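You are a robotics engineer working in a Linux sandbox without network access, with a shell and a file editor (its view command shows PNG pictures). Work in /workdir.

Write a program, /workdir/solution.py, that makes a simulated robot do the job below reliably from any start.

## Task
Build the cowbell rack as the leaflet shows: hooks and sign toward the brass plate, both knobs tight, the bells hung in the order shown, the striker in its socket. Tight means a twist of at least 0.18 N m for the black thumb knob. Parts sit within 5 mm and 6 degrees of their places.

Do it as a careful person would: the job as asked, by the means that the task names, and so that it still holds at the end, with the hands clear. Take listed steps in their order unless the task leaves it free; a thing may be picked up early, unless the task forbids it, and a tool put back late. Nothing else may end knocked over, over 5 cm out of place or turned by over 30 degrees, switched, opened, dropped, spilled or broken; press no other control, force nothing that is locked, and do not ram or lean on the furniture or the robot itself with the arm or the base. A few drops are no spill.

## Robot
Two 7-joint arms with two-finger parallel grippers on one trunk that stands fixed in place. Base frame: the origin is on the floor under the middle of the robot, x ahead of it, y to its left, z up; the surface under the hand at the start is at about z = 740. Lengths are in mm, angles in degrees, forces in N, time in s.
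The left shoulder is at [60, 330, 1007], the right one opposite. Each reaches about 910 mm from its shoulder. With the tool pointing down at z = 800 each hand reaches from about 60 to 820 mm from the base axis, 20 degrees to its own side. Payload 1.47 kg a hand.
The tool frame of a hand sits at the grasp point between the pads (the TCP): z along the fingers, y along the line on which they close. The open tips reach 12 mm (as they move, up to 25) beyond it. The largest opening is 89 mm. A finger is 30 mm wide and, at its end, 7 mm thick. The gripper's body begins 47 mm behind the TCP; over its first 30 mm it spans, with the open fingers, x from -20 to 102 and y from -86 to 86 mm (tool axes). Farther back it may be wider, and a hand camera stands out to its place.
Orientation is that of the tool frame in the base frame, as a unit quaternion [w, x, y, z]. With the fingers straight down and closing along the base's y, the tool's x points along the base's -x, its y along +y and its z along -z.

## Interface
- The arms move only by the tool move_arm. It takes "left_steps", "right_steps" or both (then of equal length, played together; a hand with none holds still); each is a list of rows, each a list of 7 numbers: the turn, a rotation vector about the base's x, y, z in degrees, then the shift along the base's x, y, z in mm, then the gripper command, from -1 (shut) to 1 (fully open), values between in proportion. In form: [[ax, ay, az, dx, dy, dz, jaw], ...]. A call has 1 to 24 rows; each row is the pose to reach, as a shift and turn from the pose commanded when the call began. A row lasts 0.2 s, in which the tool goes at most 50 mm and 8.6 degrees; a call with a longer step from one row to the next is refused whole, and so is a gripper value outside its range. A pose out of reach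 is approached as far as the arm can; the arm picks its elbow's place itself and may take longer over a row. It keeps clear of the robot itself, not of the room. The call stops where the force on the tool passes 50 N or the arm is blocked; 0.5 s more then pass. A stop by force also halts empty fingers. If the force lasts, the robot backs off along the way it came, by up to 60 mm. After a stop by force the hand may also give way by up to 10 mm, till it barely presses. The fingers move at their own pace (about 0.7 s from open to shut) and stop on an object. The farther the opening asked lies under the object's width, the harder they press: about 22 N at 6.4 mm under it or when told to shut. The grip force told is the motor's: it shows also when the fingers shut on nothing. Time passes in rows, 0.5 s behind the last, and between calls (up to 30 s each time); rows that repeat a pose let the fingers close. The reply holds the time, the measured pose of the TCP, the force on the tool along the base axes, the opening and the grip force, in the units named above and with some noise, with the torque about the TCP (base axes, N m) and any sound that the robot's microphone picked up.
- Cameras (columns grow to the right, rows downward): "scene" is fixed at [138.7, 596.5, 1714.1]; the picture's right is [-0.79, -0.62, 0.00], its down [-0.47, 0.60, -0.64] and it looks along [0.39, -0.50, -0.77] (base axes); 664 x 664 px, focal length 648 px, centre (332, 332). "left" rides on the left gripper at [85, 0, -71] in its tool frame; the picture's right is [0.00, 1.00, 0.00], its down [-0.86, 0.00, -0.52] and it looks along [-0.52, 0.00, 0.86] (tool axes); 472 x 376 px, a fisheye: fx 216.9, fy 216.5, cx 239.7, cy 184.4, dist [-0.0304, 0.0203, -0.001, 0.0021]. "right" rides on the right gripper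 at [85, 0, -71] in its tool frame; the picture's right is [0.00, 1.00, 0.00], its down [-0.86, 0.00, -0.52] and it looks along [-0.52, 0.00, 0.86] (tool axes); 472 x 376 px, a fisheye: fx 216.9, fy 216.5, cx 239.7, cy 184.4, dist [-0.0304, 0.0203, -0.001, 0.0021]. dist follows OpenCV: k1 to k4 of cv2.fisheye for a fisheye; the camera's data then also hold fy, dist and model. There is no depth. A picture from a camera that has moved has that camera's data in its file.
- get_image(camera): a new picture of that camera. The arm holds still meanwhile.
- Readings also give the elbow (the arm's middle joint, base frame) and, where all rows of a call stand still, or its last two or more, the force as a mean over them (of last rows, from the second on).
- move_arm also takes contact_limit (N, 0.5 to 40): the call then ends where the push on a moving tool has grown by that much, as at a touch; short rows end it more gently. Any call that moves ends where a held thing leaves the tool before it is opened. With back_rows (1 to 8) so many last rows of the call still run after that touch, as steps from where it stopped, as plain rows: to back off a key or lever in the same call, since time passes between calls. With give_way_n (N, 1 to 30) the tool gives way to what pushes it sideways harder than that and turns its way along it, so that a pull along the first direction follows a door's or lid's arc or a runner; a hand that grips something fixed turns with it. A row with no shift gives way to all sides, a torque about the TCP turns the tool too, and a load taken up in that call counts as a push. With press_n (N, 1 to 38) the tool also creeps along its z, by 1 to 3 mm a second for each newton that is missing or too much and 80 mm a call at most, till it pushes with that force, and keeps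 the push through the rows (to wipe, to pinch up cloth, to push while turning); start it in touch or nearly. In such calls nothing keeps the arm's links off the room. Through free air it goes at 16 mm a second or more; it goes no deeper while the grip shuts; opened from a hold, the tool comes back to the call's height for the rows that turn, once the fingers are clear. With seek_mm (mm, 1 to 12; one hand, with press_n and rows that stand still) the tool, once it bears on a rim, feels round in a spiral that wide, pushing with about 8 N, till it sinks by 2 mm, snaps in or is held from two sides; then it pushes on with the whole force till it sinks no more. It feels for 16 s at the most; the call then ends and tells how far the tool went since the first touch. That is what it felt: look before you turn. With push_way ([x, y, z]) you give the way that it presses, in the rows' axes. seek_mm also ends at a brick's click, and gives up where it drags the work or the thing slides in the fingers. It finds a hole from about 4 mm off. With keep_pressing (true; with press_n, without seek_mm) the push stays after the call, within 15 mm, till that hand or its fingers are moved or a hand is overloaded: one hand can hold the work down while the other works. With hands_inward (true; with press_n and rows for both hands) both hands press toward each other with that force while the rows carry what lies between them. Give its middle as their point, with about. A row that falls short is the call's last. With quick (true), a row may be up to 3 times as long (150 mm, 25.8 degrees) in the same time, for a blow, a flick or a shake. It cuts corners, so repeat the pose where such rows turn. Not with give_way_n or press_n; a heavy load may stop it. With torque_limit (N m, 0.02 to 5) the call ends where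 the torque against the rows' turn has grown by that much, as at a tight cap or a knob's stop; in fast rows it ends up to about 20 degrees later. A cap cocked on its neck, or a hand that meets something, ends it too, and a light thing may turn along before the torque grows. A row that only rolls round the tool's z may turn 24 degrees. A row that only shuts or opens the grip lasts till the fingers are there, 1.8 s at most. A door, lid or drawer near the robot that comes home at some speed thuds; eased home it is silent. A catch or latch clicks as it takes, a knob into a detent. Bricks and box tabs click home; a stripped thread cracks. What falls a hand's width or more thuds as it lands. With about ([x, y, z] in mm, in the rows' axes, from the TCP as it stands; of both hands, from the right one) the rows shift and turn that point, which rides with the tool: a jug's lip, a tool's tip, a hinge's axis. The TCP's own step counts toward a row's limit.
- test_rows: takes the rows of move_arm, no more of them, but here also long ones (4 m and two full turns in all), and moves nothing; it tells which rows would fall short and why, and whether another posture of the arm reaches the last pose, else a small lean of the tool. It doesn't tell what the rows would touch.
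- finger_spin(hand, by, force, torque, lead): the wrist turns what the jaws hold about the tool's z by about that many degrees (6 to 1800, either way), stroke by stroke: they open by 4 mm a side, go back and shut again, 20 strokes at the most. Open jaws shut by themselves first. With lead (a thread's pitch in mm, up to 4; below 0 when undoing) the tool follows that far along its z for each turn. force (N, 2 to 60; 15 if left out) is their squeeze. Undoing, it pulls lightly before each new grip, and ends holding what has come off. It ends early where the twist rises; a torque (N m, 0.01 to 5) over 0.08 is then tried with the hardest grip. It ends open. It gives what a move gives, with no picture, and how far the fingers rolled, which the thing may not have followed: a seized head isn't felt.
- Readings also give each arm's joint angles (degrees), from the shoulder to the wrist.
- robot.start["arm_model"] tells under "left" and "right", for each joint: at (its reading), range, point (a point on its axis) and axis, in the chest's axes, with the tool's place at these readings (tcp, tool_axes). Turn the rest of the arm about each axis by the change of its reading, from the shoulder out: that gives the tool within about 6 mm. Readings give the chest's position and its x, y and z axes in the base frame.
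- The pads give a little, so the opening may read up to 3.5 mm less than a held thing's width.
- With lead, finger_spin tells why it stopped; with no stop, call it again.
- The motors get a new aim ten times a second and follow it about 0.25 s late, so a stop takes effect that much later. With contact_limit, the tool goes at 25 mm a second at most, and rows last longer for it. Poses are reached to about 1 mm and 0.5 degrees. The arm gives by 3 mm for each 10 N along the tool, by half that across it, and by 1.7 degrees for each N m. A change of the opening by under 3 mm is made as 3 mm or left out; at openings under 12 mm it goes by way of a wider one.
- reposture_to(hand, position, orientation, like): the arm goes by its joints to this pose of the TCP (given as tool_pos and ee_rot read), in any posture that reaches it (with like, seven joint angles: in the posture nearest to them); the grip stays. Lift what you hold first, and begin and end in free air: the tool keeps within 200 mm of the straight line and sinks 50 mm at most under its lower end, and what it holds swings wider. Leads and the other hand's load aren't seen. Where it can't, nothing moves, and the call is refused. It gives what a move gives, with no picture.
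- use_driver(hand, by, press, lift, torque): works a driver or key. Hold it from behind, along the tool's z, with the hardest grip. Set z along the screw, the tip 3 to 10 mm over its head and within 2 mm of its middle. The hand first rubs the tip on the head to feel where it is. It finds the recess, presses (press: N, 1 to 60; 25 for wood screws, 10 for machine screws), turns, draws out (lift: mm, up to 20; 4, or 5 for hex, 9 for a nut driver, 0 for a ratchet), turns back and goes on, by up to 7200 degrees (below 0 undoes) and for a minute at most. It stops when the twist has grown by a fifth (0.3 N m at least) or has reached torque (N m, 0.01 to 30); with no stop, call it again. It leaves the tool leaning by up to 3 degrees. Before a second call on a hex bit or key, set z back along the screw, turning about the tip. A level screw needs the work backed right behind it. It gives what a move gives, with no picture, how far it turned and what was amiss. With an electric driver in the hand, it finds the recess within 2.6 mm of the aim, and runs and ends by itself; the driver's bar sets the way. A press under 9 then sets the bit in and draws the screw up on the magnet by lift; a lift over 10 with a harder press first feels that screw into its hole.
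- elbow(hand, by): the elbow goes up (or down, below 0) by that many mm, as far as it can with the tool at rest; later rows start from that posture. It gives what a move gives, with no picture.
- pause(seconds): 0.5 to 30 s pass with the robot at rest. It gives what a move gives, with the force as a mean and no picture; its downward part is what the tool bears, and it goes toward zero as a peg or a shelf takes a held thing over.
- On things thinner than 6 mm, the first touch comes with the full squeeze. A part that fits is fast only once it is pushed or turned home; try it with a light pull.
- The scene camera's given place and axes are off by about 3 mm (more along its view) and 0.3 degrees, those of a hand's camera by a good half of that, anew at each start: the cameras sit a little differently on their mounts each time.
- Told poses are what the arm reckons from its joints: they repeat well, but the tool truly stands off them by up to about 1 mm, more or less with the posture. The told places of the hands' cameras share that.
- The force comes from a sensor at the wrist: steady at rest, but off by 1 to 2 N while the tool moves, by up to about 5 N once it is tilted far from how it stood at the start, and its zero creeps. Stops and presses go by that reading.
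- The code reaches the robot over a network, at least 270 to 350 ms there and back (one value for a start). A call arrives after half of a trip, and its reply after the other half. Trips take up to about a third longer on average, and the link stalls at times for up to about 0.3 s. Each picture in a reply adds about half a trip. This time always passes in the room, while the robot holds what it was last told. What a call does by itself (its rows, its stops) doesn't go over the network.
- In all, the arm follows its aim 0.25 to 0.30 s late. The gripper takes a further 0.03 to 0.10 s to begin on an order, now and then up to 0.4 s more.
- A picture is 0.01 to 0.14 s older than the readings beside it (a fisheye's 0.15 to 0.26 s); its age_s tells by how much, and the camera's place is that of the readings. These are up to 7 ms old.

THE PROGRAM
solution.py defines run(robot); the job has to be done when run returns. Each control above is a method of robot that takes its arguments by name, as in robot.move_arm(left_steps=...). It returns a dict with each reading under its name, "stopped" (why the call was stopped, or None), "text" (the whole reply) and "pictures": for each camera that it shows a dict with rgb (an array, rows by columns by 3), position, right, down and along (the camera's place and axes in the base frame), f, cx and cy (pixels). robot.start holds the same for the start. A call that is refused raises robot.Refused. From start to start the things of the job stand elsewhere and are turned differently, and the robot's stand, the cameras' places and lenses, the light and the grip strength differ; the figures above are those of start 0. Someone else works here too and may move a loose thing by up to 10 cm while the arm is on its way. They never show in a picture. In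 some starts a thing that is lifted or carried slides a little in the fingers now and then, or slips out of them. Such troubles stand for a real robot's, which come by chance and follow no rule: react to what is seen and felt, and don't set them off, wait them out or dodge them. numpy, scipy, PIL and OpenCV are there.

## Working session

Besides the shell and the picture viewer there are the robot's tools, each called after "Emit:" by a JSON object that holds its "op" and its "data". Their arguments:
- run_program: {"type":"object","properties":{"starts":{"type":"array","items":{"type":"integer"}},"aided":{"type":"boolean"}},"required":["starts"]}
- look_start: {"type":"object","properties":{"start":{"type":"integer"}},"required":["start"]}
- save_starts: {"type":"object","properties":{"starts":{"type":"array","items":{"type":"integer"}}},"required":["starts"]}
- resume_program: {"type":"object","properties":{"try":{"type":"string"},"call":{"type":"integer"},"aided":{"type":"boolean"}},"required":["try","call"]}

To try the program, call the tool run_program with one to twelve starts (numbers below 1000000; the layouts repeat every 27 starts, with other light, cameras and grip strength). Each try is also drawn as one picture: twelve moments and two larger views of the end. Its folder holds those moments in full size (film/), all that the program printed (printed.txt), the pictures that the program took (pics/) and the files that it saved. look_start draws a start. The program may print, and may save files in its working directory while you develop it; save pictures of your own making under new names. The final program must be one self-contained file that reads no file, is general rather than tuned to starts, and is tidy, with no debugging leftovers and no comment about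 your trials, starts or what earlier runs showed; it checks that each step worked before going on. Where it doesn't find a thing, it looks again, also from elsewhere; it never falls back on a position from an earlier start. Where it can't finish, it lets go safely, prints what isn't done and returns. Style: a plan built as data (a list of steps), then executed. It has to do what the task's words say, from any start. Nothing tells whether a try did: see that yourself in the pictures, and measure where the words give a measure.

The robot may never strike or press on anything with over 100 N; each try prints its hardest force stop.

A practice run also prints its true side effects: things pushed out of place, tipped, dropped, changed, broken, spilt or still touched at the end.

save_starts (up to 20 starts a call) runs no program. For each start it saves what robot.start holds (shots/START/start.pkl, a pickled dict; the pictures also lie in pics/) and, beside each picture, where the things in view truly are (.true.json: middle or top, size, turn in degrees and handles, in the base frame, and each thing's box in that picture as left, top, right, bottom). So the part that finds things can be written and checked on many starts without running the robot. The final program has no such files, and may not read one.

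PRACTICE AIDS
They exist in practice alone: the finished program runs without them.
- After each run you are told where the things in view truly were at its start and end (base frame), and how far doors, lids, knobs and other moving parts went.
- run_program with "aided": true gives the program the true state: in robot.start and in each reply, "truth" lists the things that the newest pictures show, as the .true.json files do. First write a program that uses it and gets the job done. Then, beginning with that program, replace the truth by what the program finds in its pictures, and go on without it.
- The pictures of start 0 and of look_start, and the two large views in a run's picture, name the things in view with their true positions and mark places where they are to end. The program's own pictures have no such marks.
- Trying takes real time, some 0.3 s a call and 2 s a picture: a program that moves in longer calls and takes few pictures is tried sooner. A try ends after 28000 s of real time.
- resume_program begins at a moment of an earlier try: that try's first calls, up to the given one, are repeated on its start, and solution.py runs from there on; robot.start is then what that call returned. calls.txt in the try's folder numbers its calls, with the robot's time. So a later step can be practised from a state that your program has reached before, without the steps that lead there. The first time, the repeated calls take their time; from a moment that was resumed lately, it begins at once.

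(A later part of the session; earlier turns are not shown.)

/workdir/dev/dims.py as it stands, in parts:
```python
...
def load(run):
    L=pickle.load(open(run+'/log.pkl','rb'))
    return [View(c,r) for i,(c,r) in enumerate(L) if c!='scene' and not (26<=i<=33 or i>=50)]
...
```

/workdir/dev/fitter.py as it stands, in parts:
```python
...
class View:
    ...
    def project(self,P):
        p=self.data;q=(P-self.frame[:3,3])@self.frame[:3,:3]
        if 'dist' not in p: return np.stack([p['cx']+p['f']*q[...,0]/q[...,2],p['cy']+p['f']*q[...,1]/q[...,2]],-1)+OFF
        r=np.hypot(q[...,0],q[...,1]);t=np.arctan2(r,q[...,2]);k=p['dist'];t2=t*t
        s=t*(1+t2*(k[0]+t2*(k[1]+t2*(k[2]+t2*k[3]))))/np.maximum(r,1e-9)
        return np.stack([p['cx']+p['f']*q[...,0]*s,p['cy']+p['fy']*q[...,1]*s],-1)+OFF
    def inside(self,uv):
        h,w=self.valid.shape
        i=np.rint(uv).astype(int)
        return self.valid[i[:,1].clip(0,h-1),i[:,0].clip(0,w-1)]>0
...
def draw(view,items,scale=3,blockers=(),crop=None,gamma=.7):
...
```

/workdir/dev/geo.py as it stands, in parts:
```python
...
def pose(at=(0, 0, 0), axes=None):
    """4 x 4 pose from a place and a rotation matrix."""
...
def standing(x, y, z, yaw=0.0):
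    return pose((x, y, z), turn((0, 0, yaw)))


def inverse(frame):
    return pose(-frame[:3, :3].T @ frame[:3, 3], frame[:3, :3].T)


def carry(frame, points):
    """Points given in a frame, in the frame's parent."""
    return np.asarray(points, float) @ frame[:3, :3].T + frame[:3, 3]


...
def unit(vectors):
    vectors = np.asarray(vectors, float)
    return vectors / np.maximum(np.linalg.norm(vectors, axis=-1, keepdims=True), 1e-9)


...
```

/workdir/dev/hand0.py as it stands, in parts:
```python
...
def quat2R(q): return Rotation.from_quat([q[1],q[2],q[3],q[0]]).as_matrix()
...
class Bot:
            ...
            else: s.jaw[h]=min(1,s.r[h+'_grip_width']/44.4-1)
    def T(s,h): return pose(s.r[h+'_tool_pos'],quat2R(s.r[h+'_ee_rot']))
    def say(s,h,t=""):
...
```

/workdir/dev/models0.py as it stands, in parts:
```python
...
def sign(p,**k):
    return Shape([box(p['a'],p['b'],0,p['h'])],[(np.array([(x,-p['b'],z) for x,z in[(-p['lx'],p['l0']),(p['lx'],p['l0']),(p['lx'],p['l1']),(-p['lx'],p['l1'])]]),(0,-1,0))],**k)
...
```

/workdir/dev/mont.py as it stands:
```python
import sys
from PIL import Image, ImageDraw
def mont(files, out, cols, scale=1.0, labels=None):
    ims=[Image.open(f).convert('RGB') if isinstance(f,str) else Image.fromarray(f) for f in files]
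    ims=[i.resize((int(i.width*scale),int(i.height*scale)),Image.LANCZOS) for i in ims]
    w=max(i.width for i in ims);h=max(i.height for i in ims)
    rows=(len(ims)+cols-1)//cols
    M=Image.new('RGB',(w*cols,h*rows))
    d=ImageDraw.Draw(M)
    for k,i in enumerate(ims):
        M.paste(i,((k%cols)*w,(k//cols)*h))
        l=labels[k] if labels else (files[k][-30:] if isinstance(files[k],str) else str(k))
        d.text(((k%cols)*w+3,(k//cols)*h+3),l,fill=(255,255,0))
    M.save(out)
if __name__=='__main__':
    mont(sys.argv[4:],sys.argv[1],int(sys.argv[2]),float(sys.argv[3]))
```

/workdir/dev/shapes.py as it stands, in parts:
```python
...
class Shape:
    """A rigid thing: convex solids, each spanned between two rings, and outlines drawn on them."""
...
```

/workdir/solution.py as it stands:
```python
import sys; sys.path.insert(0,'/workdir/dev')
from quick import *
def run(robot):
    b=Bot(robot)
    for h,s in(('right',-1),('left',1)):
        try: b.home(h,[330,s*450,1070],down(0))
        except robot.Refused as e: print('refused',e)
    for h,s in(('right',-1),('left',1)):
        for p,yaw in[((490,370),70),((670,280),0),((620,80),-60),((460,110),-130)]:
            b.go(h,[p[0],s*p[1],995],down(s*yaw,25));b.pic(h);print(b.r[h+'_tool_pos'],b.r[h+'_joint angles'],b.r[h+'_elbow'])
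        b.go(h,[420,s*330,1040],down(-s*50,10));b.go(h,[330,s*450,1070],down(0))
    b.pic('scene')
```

View /workdir/v/g.png

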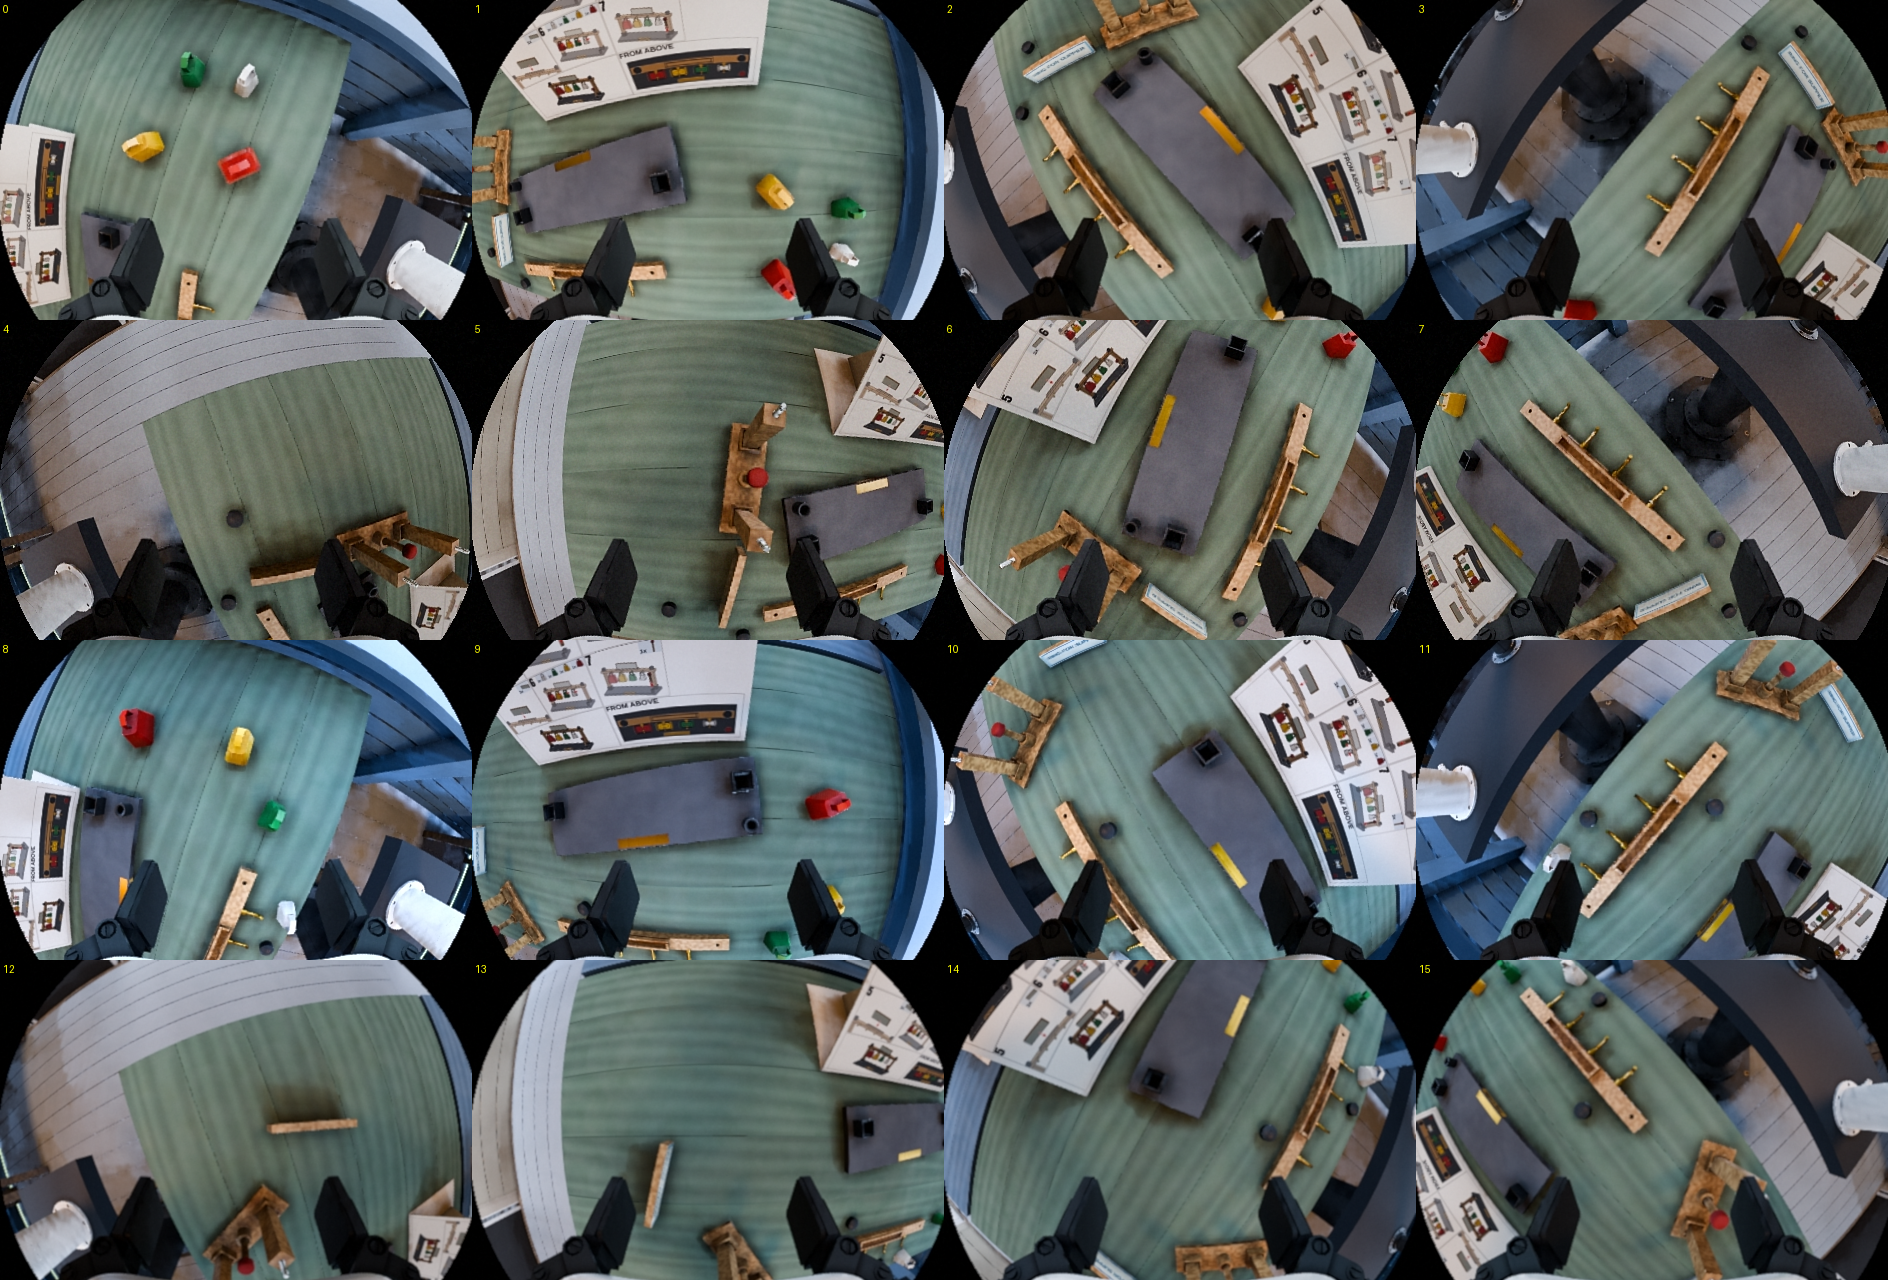

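```bash
cd /workdir; cat > /tmp/a.py <<'E'
import sys; sys.path.insert(0,'/workdir/dev')
from quick import *
from mont import mont
import json
ims=[]
for s in (3,6,7):
    L=pickle.load(open(f'/workdir/runs/014_start{s}/log.pkl','rb'))
    T=[t for c,r in L for t in r['truth'] if 'leaf' in t['name']]+[t for c in('scene','left','right') for t in json.load(open(f'/workdir/shots/{s}/pics/000_{c}.true.json'))['things'] if 'leaf' in t['name']]
    t=T[0];print(t)
    F=standing(*t['centre'][:2],740,t['yaw'])
    th=np.radians(60);lo=np.array([0,-96,8]);hi=lo+297*np.array([0,np.cos(th),np.sin(th)]);n=np.array([0,np.sin(th),-np.cos(th)])*3
    sq=lambda c:np.array([c+[-210,0,0],c+[210,0,0],c+[210,0,0]+n,c+[-210,0,0]+n])
    S=Shape([(sq(lo),sq(hi)),box(210,96,0,3)],step=6)
    for i in(1,5,6,8):
        c,r=L[i];v=View(c,r);ims.append(draw(v,[(S,F)],scale=1))
mont(ims,'/workdir/v/g.png',4,.75)
E
python /tmp/a.py
```

```text
{'name': 'bell rack leaflet', 'centre': [924.0, -141.0, 873.0], 'size': [420.0, 193.0, 265.0], 'yaw': -85.0, 'tilt': 0, 'foot_top_z': [740.0, 1005.0]}
{'name': 'bell rack leaflet', 'centre': [862.0, 10.0, 873.0], 'size': [420.0, 193.0, 265.0], 'yaw': -86.0, 'tilt': 0, 'foot_top_z': [740.0, 1005.0]}
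{'name': 'bell rack leaflet', 'centre': [914.0, 84.0, 873.0], 'size': [420.0, 193.0, 265.0], 'yaw': -93.0, 'tilt': 0, 'foot_top_z': [740.0, 1005.0]}
```

View /workdir/v/g.png

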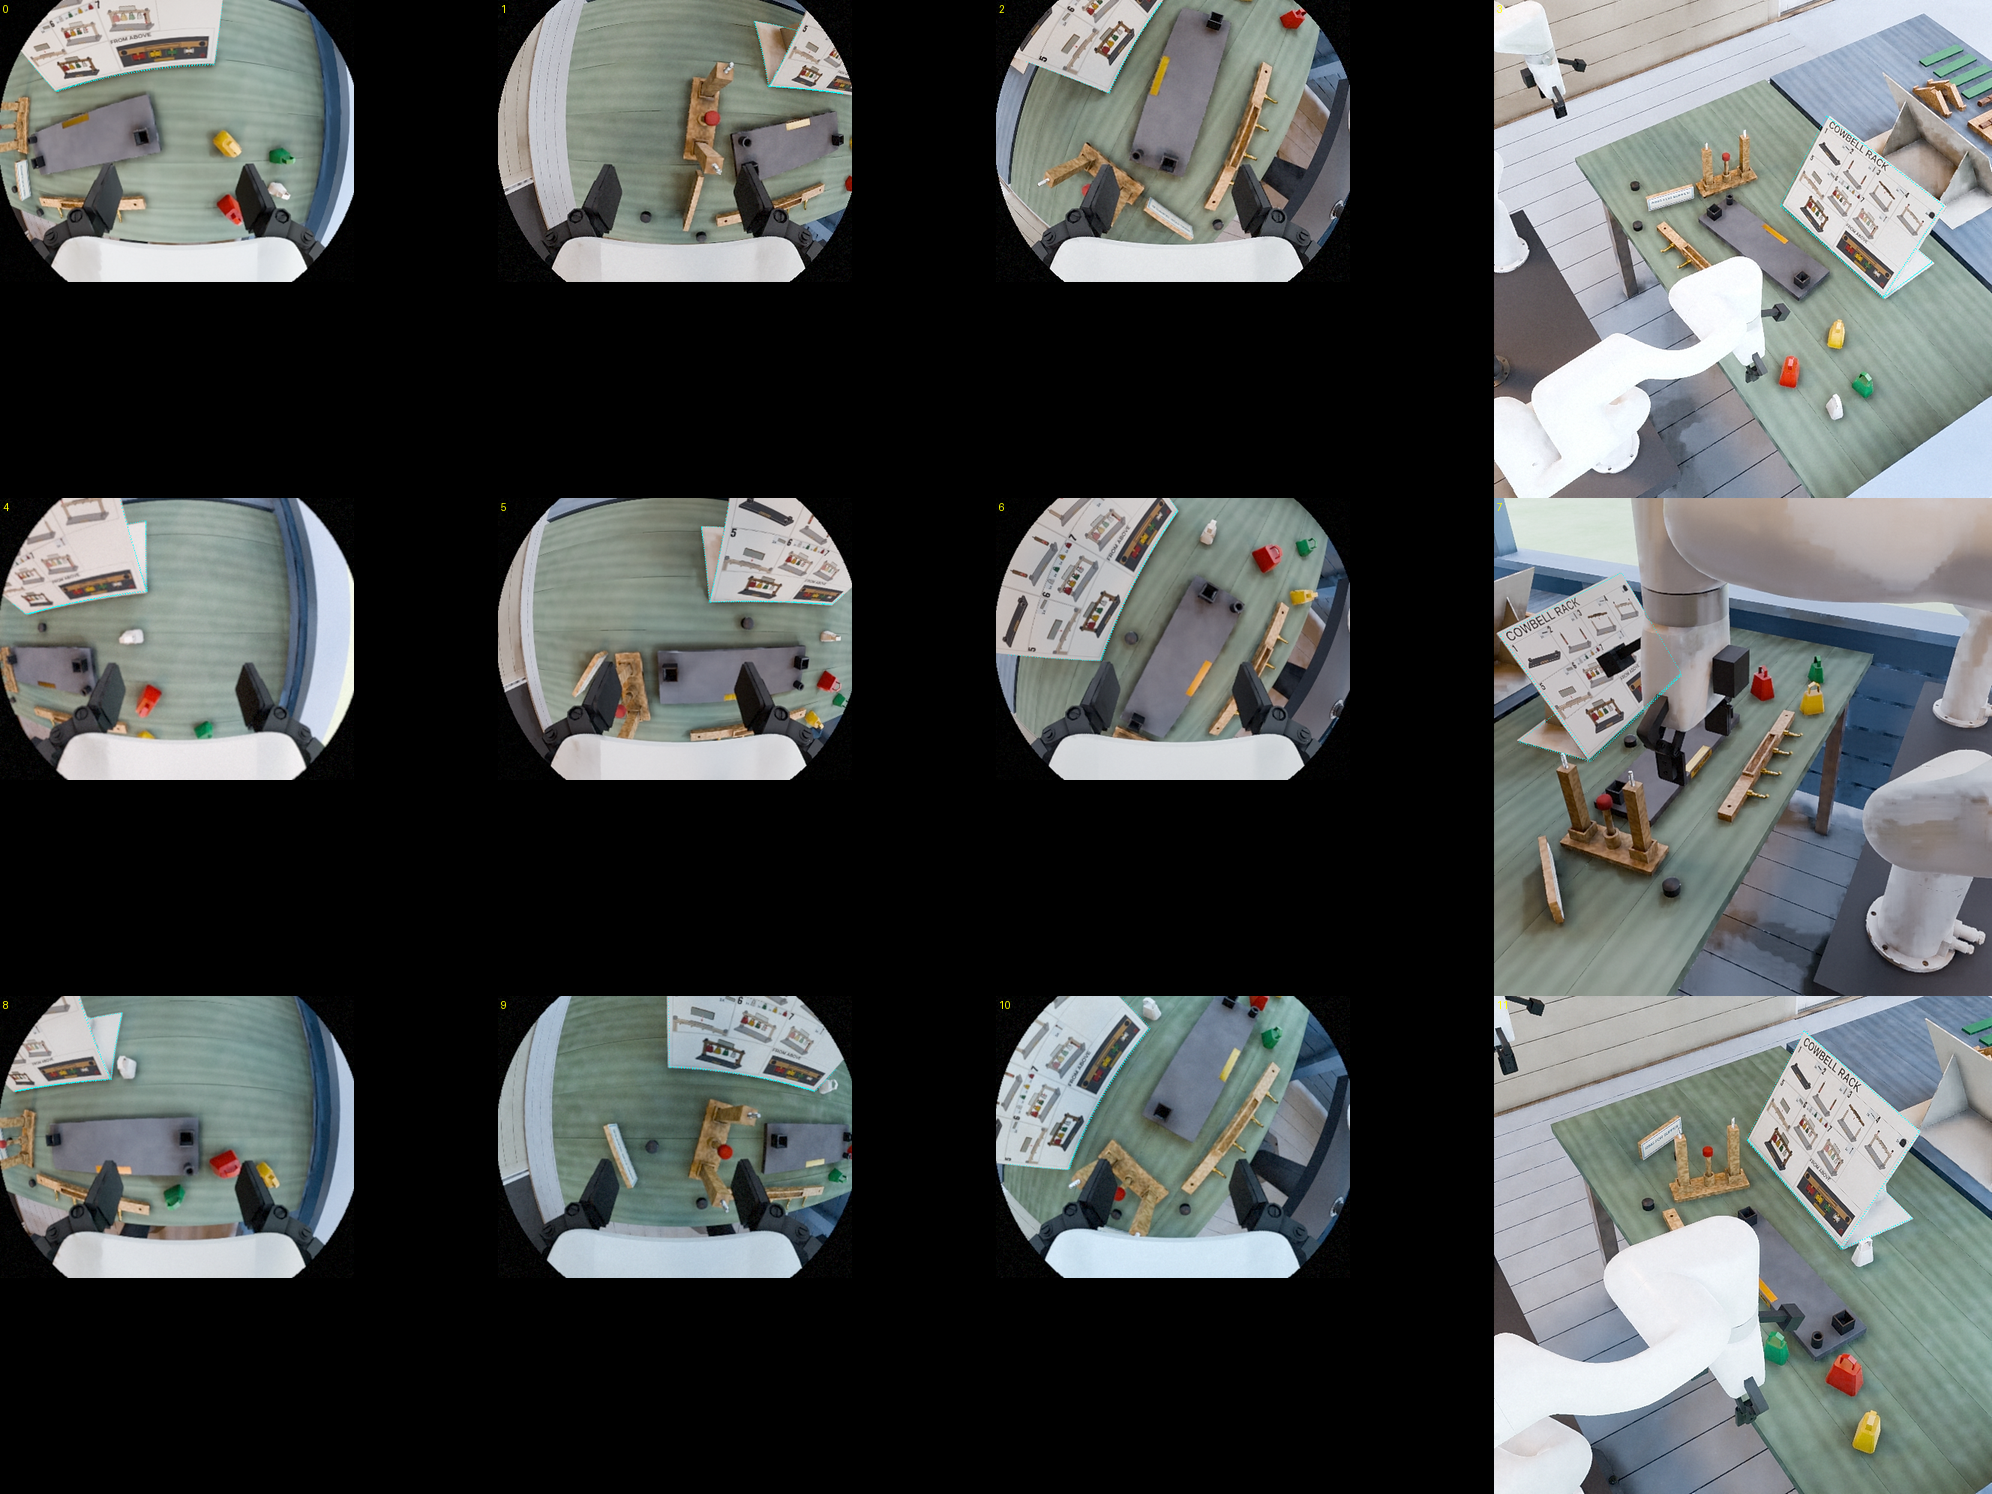

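```bash
cd /workdir; cat > /tmp/a.py <<'E'
import sys; sys.path.insert(0,'/workdir/dev')
from quick import *
from mont import mont
C=[]
for s in range(40):
    r=pickle.load(open(f'/workdir/shots/{s}/start.pkl','rb'));C.append(r)
for s in range(12): C.append(pickle.load(open(f'/workdir/runs/014_start{s}/log.pkl','rb'))[8][1])
out=[]
for r in C:
    v=View('scene',r)
    for h in('left','right'):
        T=pose(r[h+'_tool_pos'],quat2R(r[h+'_ee_rot']));c=carry(T,[[0,0,-100.],[0,0,0],[0,0,-200]])
        if not v.inside(v.project(c)).all(): continue
        e=carry(inverse(T),v.frame[:3,3])-[0,0,-100];out.append((abs(unit(e)[1]),-unit(e)[0],h,v,T,e))
ims=[]
for k,sel in((0,sorted(out,key=lambda o:-o[0])[:6]),(1,sorted(out,key=lambda o:-o[1])[:2])):
  for a,b,h,v,T,e in sel:
    print(h,np.round(e))
    a,z=np.meshgrid(np.arange(-130,130,.6),np.arange(-280,50,.6))
    Q=np.stack([a,0*a,z],-1) if k==0 else np.stack([0*a-50,a,z],-1)
    uv=v.project(carry(T,Q)).astype('f4');im=cv2.remap(v.rgb,uv[...,0],uv[...,1],cv2.INTER_CUBIC)
    for x in range(-120,130,40): p=int((x+130)/.6);cv2.line(im,(p,0),(p,700),(0,200,255),1);cv2.putText(im,str(x),(p-10,545),0,.35,(255,0,0))
    for x in range(-240,50,40): p=int((x+280)/.6);cv2.line(im,(0,p),(700,p),(0,200,255),1);cv2.putText(im,str(x),(0,p),0,.35,(255,0,0))
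    ims.append(im)
mont(ims,'/workdir/v/g.png',4,1)
E
python /tmp/a.py
```

```text
left [  44. -964. -338.]
right [ 200. 1332. -473.]
left [ 221. -940. -295.]
right [ 152. 1635. -640.]
left [ -62.  624. -259.]
right [ -81. -608. -278.]
left [-231. -368. -214.]
right [-141.  258. -244.]
```

View /workdir/v/g.png

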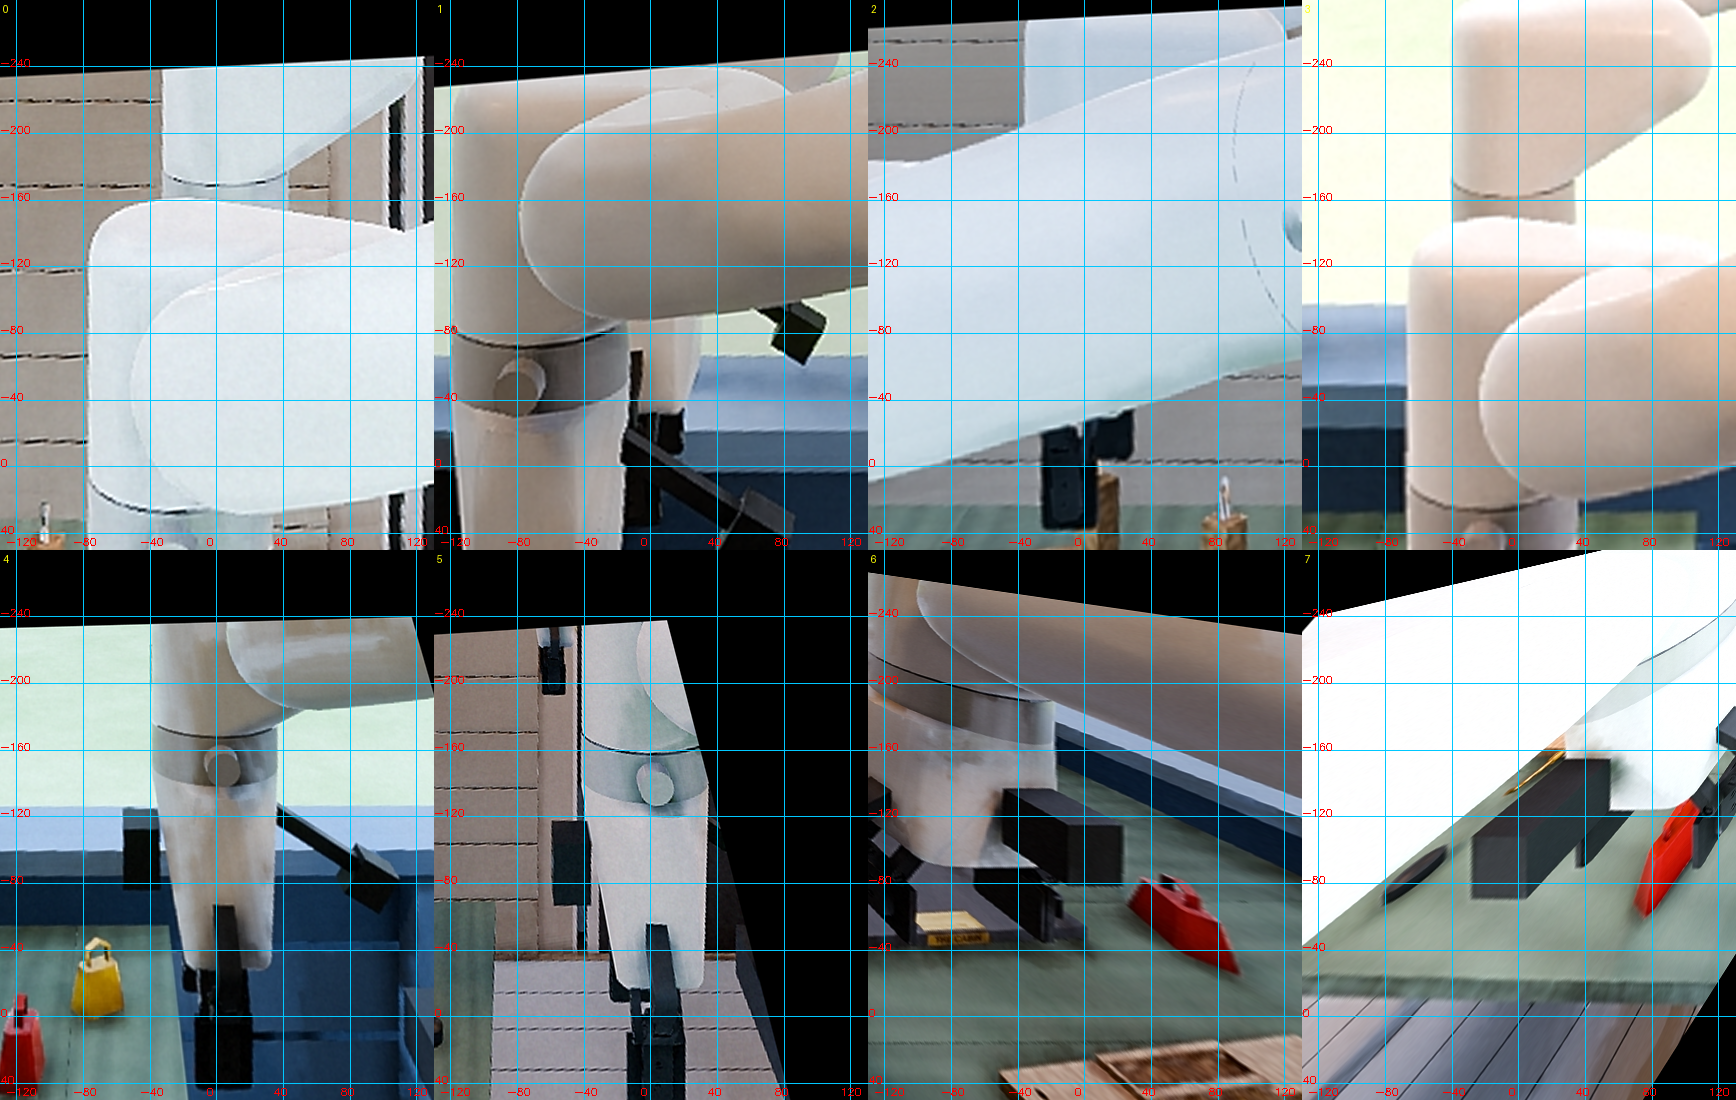

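```bash
cd /workdir
mkdir -p src; cat > build.py <<'E'
import glob,sys
text='\n\n\n'.join(open(f).read().strip('\n') for f in sorted(glob.glob('/workdir/src/[0-9]*.py')))+'\n'
open('/workdir/dev/sol.py','w').write(text)
if len(sys.argv)>1 and sys.argv[1]=='final': open('/workdir/solution.py','w').write(text)
print(text.count('\n'),'lines')
E
cat > src/00_head.py <<'E'
"""Builds the cowbell rack.

Every part has a solid model. The hand cameras find the parts by colour and measure them by their edges; a planner
picks the hand, the grasp and the way; PLAN, near the end of the file, lists the steps. Lengths are in mm, angles
in degrees, and a pose is a 4 x 4 matrix.
"""
from dataclasses import dataclass, field
from functools import cached_property, lru_cache
from itertools import product

import cv2
import numpy as np
from scipy.spatial import ConvexHull
from scipy.spatial.transform import Rotation

TABLE = 740.0
UP = np.array([0.0, 0.0, 1.0])
HANDS = ('left', 'right')
SIDE = {'left': 1, 'right': -1}


class Trouble(Exception):
    """A step went wrong; it may work when tried again."""
E
cat > src/10_geometry.py <<'E'
# ---------------------------------------------------------------------------------------------------- geometry

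def turn(vector):
    """Rotation matrix of a rotation vector, or of many."""
    return Rotation.from_rotvec(np.array(vector, float), degrees=True).as_matrix()


def turn_of(matrix):
    """Rotation vector of a rotation matrix or a pose, or of many."""
    return Rotation.from_matrix(matrix[..., :3, :3]).as_rotvec(degrees=True)


def pose(at=(0, 0, 0), axes=np.eye(3)):
    at = np.asarray(at, float)
    result = np.zeros(np.broadcast_shapes(at.shape[:-1], axes.shape[:-2]) + (4, 4))
    result[..., :3, :3], result[..., :3, 3], result[..., 3, 3] = axes, at, 1
    return result


def standing(x, y, z, yaw=0.0):
    return pose((x, y, z), turn((0, 0, yaw)))


def inverse(frame):
    return pose(-frame[:3, :3].T @ frame[:3, 3], frame[:3, :3].T)


def carry(frame, points):
    """Points given in a frame, in the frame's parent."""
    return np.asarray(points, float) @ frame[:3, :3].T + frame[:3, 3]


def shifted(frame, by):
    return pose(frame[..., :3, 3] + by, frame[..., :3, :3])


def length(vectors):
    return np.linalg.norm(vectors, axis=-1)


def unit(vectors):
    return np.asarray(vectors, float) / np.maximum(length(vectors), 1e-9)[..., None]


def dot(a, b):
    return np.sum(a * b, -1)


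def angle_between(a, b):
    return np.degrees(np.arctan2(length(np.cross(a, b)), dot(a, b)))


def swing(a, b):
    """The least rotation that takes one direction to another, as a rotation vector."""
    return unit(np.cross(a, b)) * angle_between(a, b)[..., None]


def bearing(vectors):
    return np.degrees(np.arctan2(vectors[..., 1], vectors[..., 0]))


def wrap(angle):
    return (angle + 180) % 360 - 180


def gap(a, b):
    """Distance and angle between two poses."""
    return length(a[:3, 3] - b[:3, 3]), length(turn_of(a[:3, :3] @ b[:3, :3].T))
E
cat > src/20_shapes.py <<'E'
# ---------------------------------------------------------------------------------------------------- solid models

def ring(half_x, half_y, z, at=(0, 0), bevel=0.0):
    """A level rectangle, with cut corners if bevelled."""
    a, b = half_x, half_y
    corners = [(a, b - bevel), (a - bevel, b), (bevel - a, b), (-a, b - bevel)] if bevel else [(a, b), (-a, b)]
    corners += [(-x, -y) for x, y in corners]
    return np.array([(at[0] + x, at[1] + y, z) for x, y in corners], float)


def circle(centre, radius, axis=UP, sides=16):
    axis = unit(axis)
    across = unit(np.cross((0, 1, 0) if abs(axis[2]) > 0.9 else UP, axis))
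    angles = np.arange(sides)[:, None] * 2 * np.pi / sides
    return centre + radius * (np.cos(angles) * across + np.sin(angles) * np.cross(axis, across))


def box(colour, half_x, half_y, low, high, at=(0, 0)):
    return colour, ring(half_x, half_y, low, at), ring(half_x, half_y, high, at)


def rod(colour, a, b, radius, end_radius=None, sides=16):
    axis = np.subtract(b, a)
    return colour, circle(a, radius, axis, sides), circle(b, end_radius or radius, axis, sides)


def spindle(colour, *profile):
    """Solids turned about z, from (z, radius) pairs."""
    return [rod(colour, (0, 0, low), (0, 0, high), a, b, 20) for (low, a), (high, b) in zip(profile, profile[1:])]


class Shape:
    """Convex solids, each a colour and two rings that it is spanned between, and outlines drawn on their tops."""

    def __init__(self, solids, marks=(), front=None):
        self.solids, self.marks, self.front = solids, marks, front
        self.corners = np.vstack([np.vstack(rings) for _, *rings in solids])
        self.middle = (self.corners.min(0) + self.corners.max(0)) / 2
        self.radius = length(self.corners - self.middle).max()
        self.faces = []
        for _, low, high in solids:
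            next_low, next_high = np.roll(low, -1, 0), np.roll(high, -1, 0)
            normals = unit(np.vstack([np.cross(next_high - low, high - next_low),
                                      np.cross(low, next_low).sum(0), np.cross(high, next_high).sum(0)]))
            spots = np.vstack([(low + next_high) / 2, low[0], high[0]])
            normals *= np.sign(dot(normals, spots - (low + high).mean(0) / 2))[:, None]
            self.faces.append(np.c_[normals, dot(normals, spots)])
        self.planes = np.vstack(self.faces)
        self.first_plane = np.cumsum([0] + [len(faces) for faces in self.faces[:-1]])

    def distance(self, points):
        """About how far the points lie outside."""
        heights = points @ self.planes[:, :3].T - self.planes[:, 3]
        return np.maximum.reduceat(heights, self.first_plane, 1).min(1)

    def hides(self, eye, points, margin=0.0):
        """Which points the shape, grown by the margin, hides from the eye; all in its own frame."""
        rays, hidden = points - eye, np.zeros(len(points), bool)
        nearest = np.clip(rays @ (self.middle - eye) / dot(rays, rays), 0, 1)[:, None] * rays + eye
        close = length(nearest - self.middle) < self.radius + 2 * abs(margin)
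        rate = rays[close] @ self.planes[:, :3].T
        crossing = (self.planes[:, 3] + margin - self.planes[:, :3] @ eye) / np.where(rate == 0, 1e-12, rate)
        enter = np.maximum.reduceat(np.where(rate < 0, crossing, 0), self.first_plane, 1)
        leave = np.minimum.reduceat(np.where(rate >= 0, crossing, 1), self.first_plane, 1)
        hidden[close] = np.any(np.maximum(enter, 0) < np.minimum(leave, 1), 1)
        return hidden

    @cached_property
    def boxes(self):
        """The frames and half sizes of boxes round the solids."""
        frames, halves = [], []
        for (_, *rings), faces in zip(self.solids, self.faces):
            z = faces[-1, :3]
            y = unit(np.cross(z, (1, 0, 0) if abs(z[0]) < 0.9 else UP))
            axes = np.c_[np.cross(y, z), y, z]
            corners = np.vstack(rings) @ axes
            frames.append(pose(axes @ (corners.max(0) + corners.min(0)) / 2, axes))
            halves.append(np.ptp(corners, axis=0) / 2)
        return np.array(frames), np.array(halves)

    @cached_property
    def edges(self):
        """Points along the edges: place, step to the next, the normals on both sides, and if it is a crease."""
        lines = []
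        for (_, low, high), faces in zip(self.solids, self.faces):
            normals = faces[:, :3]
            for i in range(len(low)):
                lines += [(low[i - 1], low[i], normals[:-2][i - 1], normals[-2]),
                          (high[i - 1], high[i], normals[:-2][i - 1], normals[-1]),
                          (low[i], high[i], normals[:-2][i - 1], normals[i])]
        creased = [a @ b < 0.68 for _, _, a, b in lines]
        for outline in self.marks:
            lines += [(a, b, UP, UP) for a, b in zip(outline, np.roll(outline, -1, 0))]
            creased += [True] * len(outline)
        start, end, first, second = (np.array(column) for column in zip(*lines))
        counts = np.ceil(length(end - start) / np.clip(self.radius / 30, 2, 5)).astype(int)
        line = np.repeat(np.arange(len(lines)), counts)
        steps = ((end - start) / counts[:, None])[line]
        places = start[line] + steps * np.concatenate([np.arange(n) + 0.5 for n in counts])[:, None]
        return places, steps, first[line], second[line], np.array(creased)[line]

    @cached_property
    def skin(self):
        """Points spread over the surface: place, normal and colour."""
        random, samples = np.random.default_rng(0), []
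        hulls = [ConvexHull(np.vstack(rings)) for _, *rings in self.solids]
        for (colour, *_), hull in zip(self.solids, hulls):
            a, b, c = triangles = hull.points[hull.simplices.T]
            areas = length(np.cross(b - a, c - a))
            count = int(10 + 260 * hull.area / sum(other.area for other in hulls))
            chosen = np.searchsorted(np.cumsum(areas) / areas.sum(), (np.arange(count) + 0.5) / count)
            places = np.einsum('nk,knj->nj', random.dirichlet((2, 2, 2), count), triangles[:, chosen])
            for place, normal in zip(places, hull.equations[chosen, :3]):
                samples.append((place, normal, self.front if self.front and normal[1] < -0.9 else colour))
        places, normals, colours = (np.array(column) for column in zip(*samples))
        outer = (self.distance(places + 0.3 * normals) > 0) & (colours != 'steel')
        return places[outer], normals[outer], colours[outer]


@dataclass(eq=False)
class Pinch:
    """A place where a part can be held: its middle, the axis that the jaws close on, and the widths there."""
    centre: tuple
    axis: int
    width: float
    least: float = None
    cost: float = 0.0


@dataclass(eq=False)
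class Kind:
    """A kind of thing. It looks the same `folds` times round its z and may lie on each side named in `downs`."""
    shape: Shape
    folds: int = 1
    downs: tuple = ()
    pinches: tuple = ()
    weight: float = 0.0

    @cached_property
    def twins(self):
        return pose(axes=turn(np.outer(np.arange(self.folds), UP) * 360 / self.folds))

    @cached_property
    def rests(self):
        """Its poses on a level surface at z = 0, with its middle over the origin; upright first."""
        rests = []
        for down in ((0, 0, -1), *self.downs):
            axes = turn((180, 0, 0) if down[2] == 1 else swing(unit(down), -UP))
            x, y, _ = axes @ self.shape.middle
            rests.append(pose((-x, -y, -(self.shape.corners @ axes[2]).min()), axes))
        return rests

    def twin_near(self, frame, other):
        """Of the poses that look like this one, the one that is turned most like the other."""
        twins = frame @ self.twins
        return twins[np.argmax(np.einsum('nij,ij->n', twins[:, :3, :3], other[:3, :3]))]


PLATE, SOCKET_TOP, POST_HEIGHT, BEAM_HEIGHT, SLOT_TOP = 20.0, 50.0, 150.0, 18.0, 27.0
POST_X, POST_Y = 168.0, 22.3
STRIKER_AT = (173.1, -43.8)
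HOOKS_X, HOOK_TIP_Y, HOOK_Z = (-111.0, -37.0, 37.0, 111.0), -54.5, 9.0
ROUND = 24


def base_kind():
    sockets = [(x, POST_Y) for x in (-POST_X, POST_X)]
    solids = [box('slate', 195, 62, 0, 19.2), box('yellow', 45, 8, 19.2, 20.4, (0, -52)),
              rod('black', (*STRIKER_AT, 19.2), (*STRIKER_AT, 48), 11)]
    solids += [box('black', 15.3, 15.3, 19.2, SOCKET_TOP, at) for at in sockets]
    return Kind(Shape(solids, [ring(13.1, 13.1, SOCKET_TOP, at) for at in sockets] + [circle((*STRIKER_AT, 48), 8.2)]))


def beam_kind():
    solids = [box('wood', 190, 14, 0, BEAM_HEIGHT), box('wood', 76.1, 12, BEAM_HEIGHT, SLOT_TOP)]
    for x in HOOKS_X:
        solids += [rod('yellow', (x, -14, HOOK_Z), (x, -23.2, HOOK_Z), 5, sides=10),
                   rod('yellow', (x, -23.2, HOOK_Z), (x, HOOK_TIP_Y, HOOK_Z), 2.5, sides=10),
                   rod('yellow', (x, HOOK_TIP_Y, HOOK_Z), (x, HOOK_TIP_Y, 16), 2.5, sides=10)]
    marks = [ring(71.2, 7.5, SLOT_TOP)] + [circle((x, 0, BEAM_HEIGHT), 3.7, sides=10) for x in (-POST_X, POST_X)]
    return Kind(Shape(solids, marks), 1, ((0, 1, 0), (0, 0, 1)), (Pinch((0, 0, 12), 1, 28),), 1.7)


def bell_kind(colour, mouth, shoulder, top):
    """A cowbell, from the half sizes of its mouth and its shoulder and the height of its loop."""
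    body = top - 27.5
    solids = [(colour, ring(*mouth, 0, bevel=5.1), ring(*shoulder, body, bevel=4.1))]
    for side in (-1, 1):
        roof = [np.array([(x, -5, z), (x, 5, z), (x, 5, z - 2.2), (x, -5, z - 2.2)])
                for x, z in ((side * 13.3, top - 7.8), (0, top))]
        solids += [box(colour, 1.1, 5, body, top - 8.8, (side * 12.2, 0)), (colour, *roof)]
    slopes = np.subtract(mouth, shoulder) / body
    pinches = [Pinch((0, 0, top - 15), 0, 26.6)]
    pinches += [Pinch((0, 0, body - 16), axis, 2 * mouth[axis], 2 * shoulder[axis], 60) for axis in (0, 1)]
    return Kind(Shape(solids), 2, ((0, 1, slopes[1]), (1, 0, slopes[0])), pinches, 1.0)


def leaflet_kind():
    slope = pose((0, -96, 8), turn((-30, 0, 0)))
    board = ('white', *(carry(slope, ring(210, 1.5, z, (0, 1.5))) for z in (0, 297)))
    return Kind(Shape([board, box('white', 210, 96, 0, 3)]))


POST = Kind(Shape([box('wood', 11, 11, 0, POST_HEIGHT), rod('steel', (0, 0, POST_HEIGHT), (0, 0, 177), 3, sides=10)]),
            4, ((1, 0, 0),), (Pinch((0, 0, 128), 1, 22), Pinch((0, 0, 95), 1, 22, cost=20)), 0.7)
KNOB = Kind(Shape(spindle('black', (0, 14), (16, 14), (22, 7.8))),
            ROUND, ((1, 0, 0), (0, 0, 1)), (Pinch((0, 0, 9), 1, 28),), 0.2)
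KINDS = {
    'leaflet': leaflet_kind(),
    'base': base_kind(),
    'holder': Kind(Shape([box('wood', 90, 30, 0, 12), rod('wood', (0, 0, 12), (0, 0, 38), 10),
                          *(box('wood', 16.8, 16.8, 12, 38, (x, 0)) for x in (-60, 60))]), 2),
    'beam': beam_kind(),
    'first post': POST,
    'second post': POST,
    'striker': Kind(Shape([rod('wood', (0, 0, 0), (0, 0, 84), 6, sides=12),
                           *spindle('red', (84, 8), (89, 11.5), (101, 11.5), (106, 7))]),
                    ROUND, ((1, 0, -0.06),), (Pinch((0, 0, 95), 1, 23), Pinch((0, 0, 62), 1, 12, cost=40)), 0.3),
    'sign': Kind(Shape([box('wood', 70, 6, 0, 50)], front='white'), 1, ((0, 1, 0), (0, -1, 0), (1, 0, 0), (-1, 0, 0)),
                 (Pinch((0, 0, 34), 1, 12), *(Pinch((x, 0, 34), 1, 12, cost=40) for x in (-30, 30)),
                  *(Pinch((x, 0, 25), 2, 50, cost=40) for x in (-30, 30))), 0.5),
    'red bell': bell_kind('red', (31, 21.2), (22.6, 14), 83),
    'yellow bell': bell_kind('yellow', (27.7, 19), (20.2, 12.5), 76.6),
    'green bell': bell_kind('green', (24.3, 16.5), (17.6, 10.8), 70.8),
    'white bell': bell_kind('white', (21.5, 14.7), (16, 9.8), 65.7),
    'first knob': KNOB,
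    'second knob': KNOB,
}
E
cat > src/30_robot.py <<'E'
# ---------------------------------------------------------------------------------------------------- robot model

UPPER_ARM, FOREARM, FOREARM_BEND, WRIST_BACK, WRIST_OFFSET = 297.7, 351.2, 12.75, 247.0, 76.0
STRETCH, MOST_ROLL, MOST_LEAN, FULL_OPENING = 636.0, 150.0, 61.0, 88.9
CAMERA = pose((85, 0, -70.5), np.array([[0, -0.856, -0.517], [1, 0, 0], [0, -0.517, 0.856]]))


def shoulder(hand):
    return np.array([60.0, 330.0 * SIDE[hand], 1007.0])


def fingertip(opening):
    """How far the fingers reach beyond the TCP."""
    return 25 - 13 * (opening / FULL_OPENING) ** 2


def tool_axes(yaw, lean=(0, 0, 0)):
    """The fingers down and the camera's side toward the yaw, then leaned by a level rotation vector."""
    return turn(lean) @ turn(np.multiply.outer(yaw, UP)) @ np.diag([1.0, -1.0, -1.0])


@lru_cache(maxsize=None)
def gripper(opening, shut=None):
    """The hand's shape in the tool's frame; with `shut`, all that its fingers sweep in closing to that width."""
    inner, outer, tip = (shut or opening) / 2, opening / 2, fingertip(shut or opening)
    spans = [((-24, 28), (-52, 52), (-78, -45)), ((-39, 39), (-52, 52), (-180, -78)),
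             ((-59, -39), (-18, 18), (-124, -76)), ((70, 110), (-17, 17), (-102, -60)), ((39, 70), (-8, 8), (-128, -92))]
    for side in (-1, 1):
        spans += [((-15.5, 15.5), (side * inner, side * (outer + 12)), (tip - 40, tip)),
                  ((-15, 15), (side * inner, side * (outer + 30)), (tip - 54, tip - 40)),
                  ((-15, 15), (side * inner, side * min(87, outer + 52)), (-82, tip - 54))]
    return Shape([box('black', np.ptp(x) / 2, np.ptp(y) / 2, *z, (np.mean(x), np.mean(y))) for x, y, z in spans])


@lru_cache(maxsize=None)
def fingers(opening):
    """The fingers' shape as their own camera sees them."""
    solids, inner, tip = [], opening / 2, fingertip(opening)
    for side in (-1, 1):
        solids += [box('black', 15, 5.5, tip - 42, tip, (0, side * (inner + 5))),
                   ('black', ring(15, 11, tip - 34, (0, side * (inner + 11))),
                    ring(16, 32, tip - 64, (0, side * (inner + 28))))]
    return Shape(solids)


class Postures:
    """How an arm stands, with its elbow up, at many poses of its tool."""

    def __init__(self, hand, tools):
        self.tools, x, z = tools, tools[:, :3, 0], tools[:, :3, 2]
        back = tools[:, :3, 3] - WRIST_BACK * z - shoulder(hand)
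        forearm = unit(unit(back * (1, 1, 0)) - 0.2 * UP)
        for _ in range(4):
            self.outward = unit(forearm - dot(forearm, z)[:, None] * z)
            wrist = back - WRIST_OFFSET * self.outward
            span, level = length(wrist), unit(wrist * (1, 1, 0))
            bend = np.arccos(np.clip((span ** 2 + FOREARM ** 2 - UPPER_ARM ** 2) / (2 * span * FOREARM), -1, 1))
            slope = (np.arcsin(wrist[:, 2] / span) - bend)[:, None]
            forearm = level * np.cos(slope - np.radians(FOREARM_BEND)) + UP * np.sin(slope - np.radians(FOREARM_BEND))
        self.wrist, self.along = wrist + shoulder(hand), level * np.cos(slope) + UP * np.sin(slope)
        self.roll = np.degrees(np.arctan2(dot(np.cross(x, self.outward), z), dot(x, self.outward)))
        self.span, self.lean, self.pitch = span, angle_between(z, -UP), angle_between(forearm, z)
        self.nearness = length(wrist[:, :2])

    def slack(self, roll=None):
        """How far each posture is inside the arm's limits, in mm or degrees; below zero outside."""
        roll = self.roll if roll is None else roll
        return np.min([STRETCH - self.span, self.nearness - 130, self.tools[:, 0, 3] - 240,
                       MOST_ROLL - abs(roll), self.pitch - 14, MOST_LEAN - self.lean], 0)

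    def strain(self):
        """What the postures cost: an upright tool and an arm that is neither stretched nor twisted are best."""
        return self.lean + 0.015 * self.lean ** 2 + 0.1 * abs(self.roll) + np.maximum(self.span - 590, 0) * 0.7

    def boxes(self, shape, held=None):
        """The boxes of the wrist, the forearm, the hand's shape and a held thing's boxes, in the base frame."""
        z, across = self.tools[:, :3, 2], unit(np.cross(UP, self.along))
        wrist = pose(self.wrist + 38 * self.outward + 12 * z,
                     np.stack([self.outward, np.cross(z, self.outward), z], -1))
        forearm = pose(self.wrist - self.along * 160, np.stack([self.along, across, np.cross(self.along, across)], -1))
        frames, halves = (np.concatenate(both) for both in zip(shape.boxes, held)) if held else shape.boxes
        return (np.concatenate([wrist[:, None], forearm[:, None], self.tools[:, None] @ frames], 1),
                np.vstack([(80, 62, 56), (200, 70, 50), halves]))


def clearance(moving, fixed, enough=25.0):
    """For each of many sets of boxes, about how far it is from the fixed boxes; `enough` at most."""
    (frames, halves), (others, other_halves) = moving, fixed
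    centres = frames[:, :, :3, 3].reshape(-1, 3)
    reach = np.tile(length(halves), len(frames)) + enough
    result = np.full(len(frames), enough)
    pairs = [np.flatnonzero(np.all(abs((centres - other[:3, 3]) @ other[:3, :3]) - half < reach[:, None], 1))
             for other, half in zip(others, other_halves)]
    i, j = np.concatenate(pairs), np.repeat(np.arange(len(others)), [len(p) for p in pairs])
    a, b, first, second = halves[i % len(halves)], other_halves[j], frames.reshape(-1, 4, 4)[i, :3], others[j, :3]
    axes = first[:, :, :3].transpose(0, 2, 1) @ second[:, :, :3]
    apart = np.einsum('nij,ni->nj', first[:, :, :3], second[:, :, 3] - first[:, :, 3])
    spread = abs(axes)
    room = np.maximum((abs(apart) - a - np.einsum('nij,nj->ni', spread, b)).max(1),
                      (abs(np.einsum('nij,ni->nj', axes, apart)) - b - np.einsum('nij,ni->nj', spread, a)).max(1))
    i, a, b, axes, apart, spread, room = (values[room < enough] for values in (i, a, b, axes, apart, spread, room))
    p, q = [1, 2, 0], [2, 0, 1]
    crossed = (abs(apart[:, q, None] * axes[:, p] - apart[:, p, None] * axes[:, q])
               - a[:, p, None] * spread[:, q] - a[:, q, None] * spread[:, p]
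               - b[:, None, p] * spread[:, :, q] - b[:, None, q] * spread[:, :, p])
    sines = np.sqrt(np.maximum(1 - axes ** 2, 1e-9))
    crossed = np.where(sines > 0.05, crossed / sines, -np.inf).max((1, 2), initial=-np.inf)
    np.minimum.at(result, i // len(halves), np.maximum(room, crossed))
    return result


def boxes_of(placed):
    """The boxes of several (shape, pose) pairs."""
    return (np.concatenate([frame @ shape.boxes[0] for shape, frame in placed]),
            np.concatenate([shape.boxes[1] for shape, _ in placed]))
E
python build.py; cat > /tmp/a.py <<'E'
import sys,pickle; sys.path.insert(0,'/workdir/dev')
from sol import *
import glob
for f in ['004_start8','013_start14','014_start0']:
  for c,r in pickle.load(open(f'/workdir/runs/{f}/log.pkl','rb'))[:24:2]:
    if c=='scene': continue
    q=r[c+'_ee_rot'];T=pose(r[c+'_tool_pos'],Rotation.from_quat(q,scalar_first=True).as_matrix())
    P=Postures(c,T[None]);J=r[c+'_joint angles'];print(c,J,'roll',P.roll.round(),'pitch',P.pitch.round(),'span',P.span.round(),'lean',P.lean.round())
for k,v in KINDS.items(): print(k,len(v.shape.skin[0]),len(v.shape.edges[0]),len(v.shape.boxes[0]))
E
python /tmp/a.py
```

```text
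440 linesTraceback (most recent call last):
  File "/tmp/a.py", line 7, in <module>
    q=r[c+'_ee_rot'];T=pose(r[c+'_tool_pos'],Rotation.from_quat(q,scalar_first=True).as_matrix())
      ~^^^^^^^^^^^^^
KeyError: 'right_ee_rot'
```

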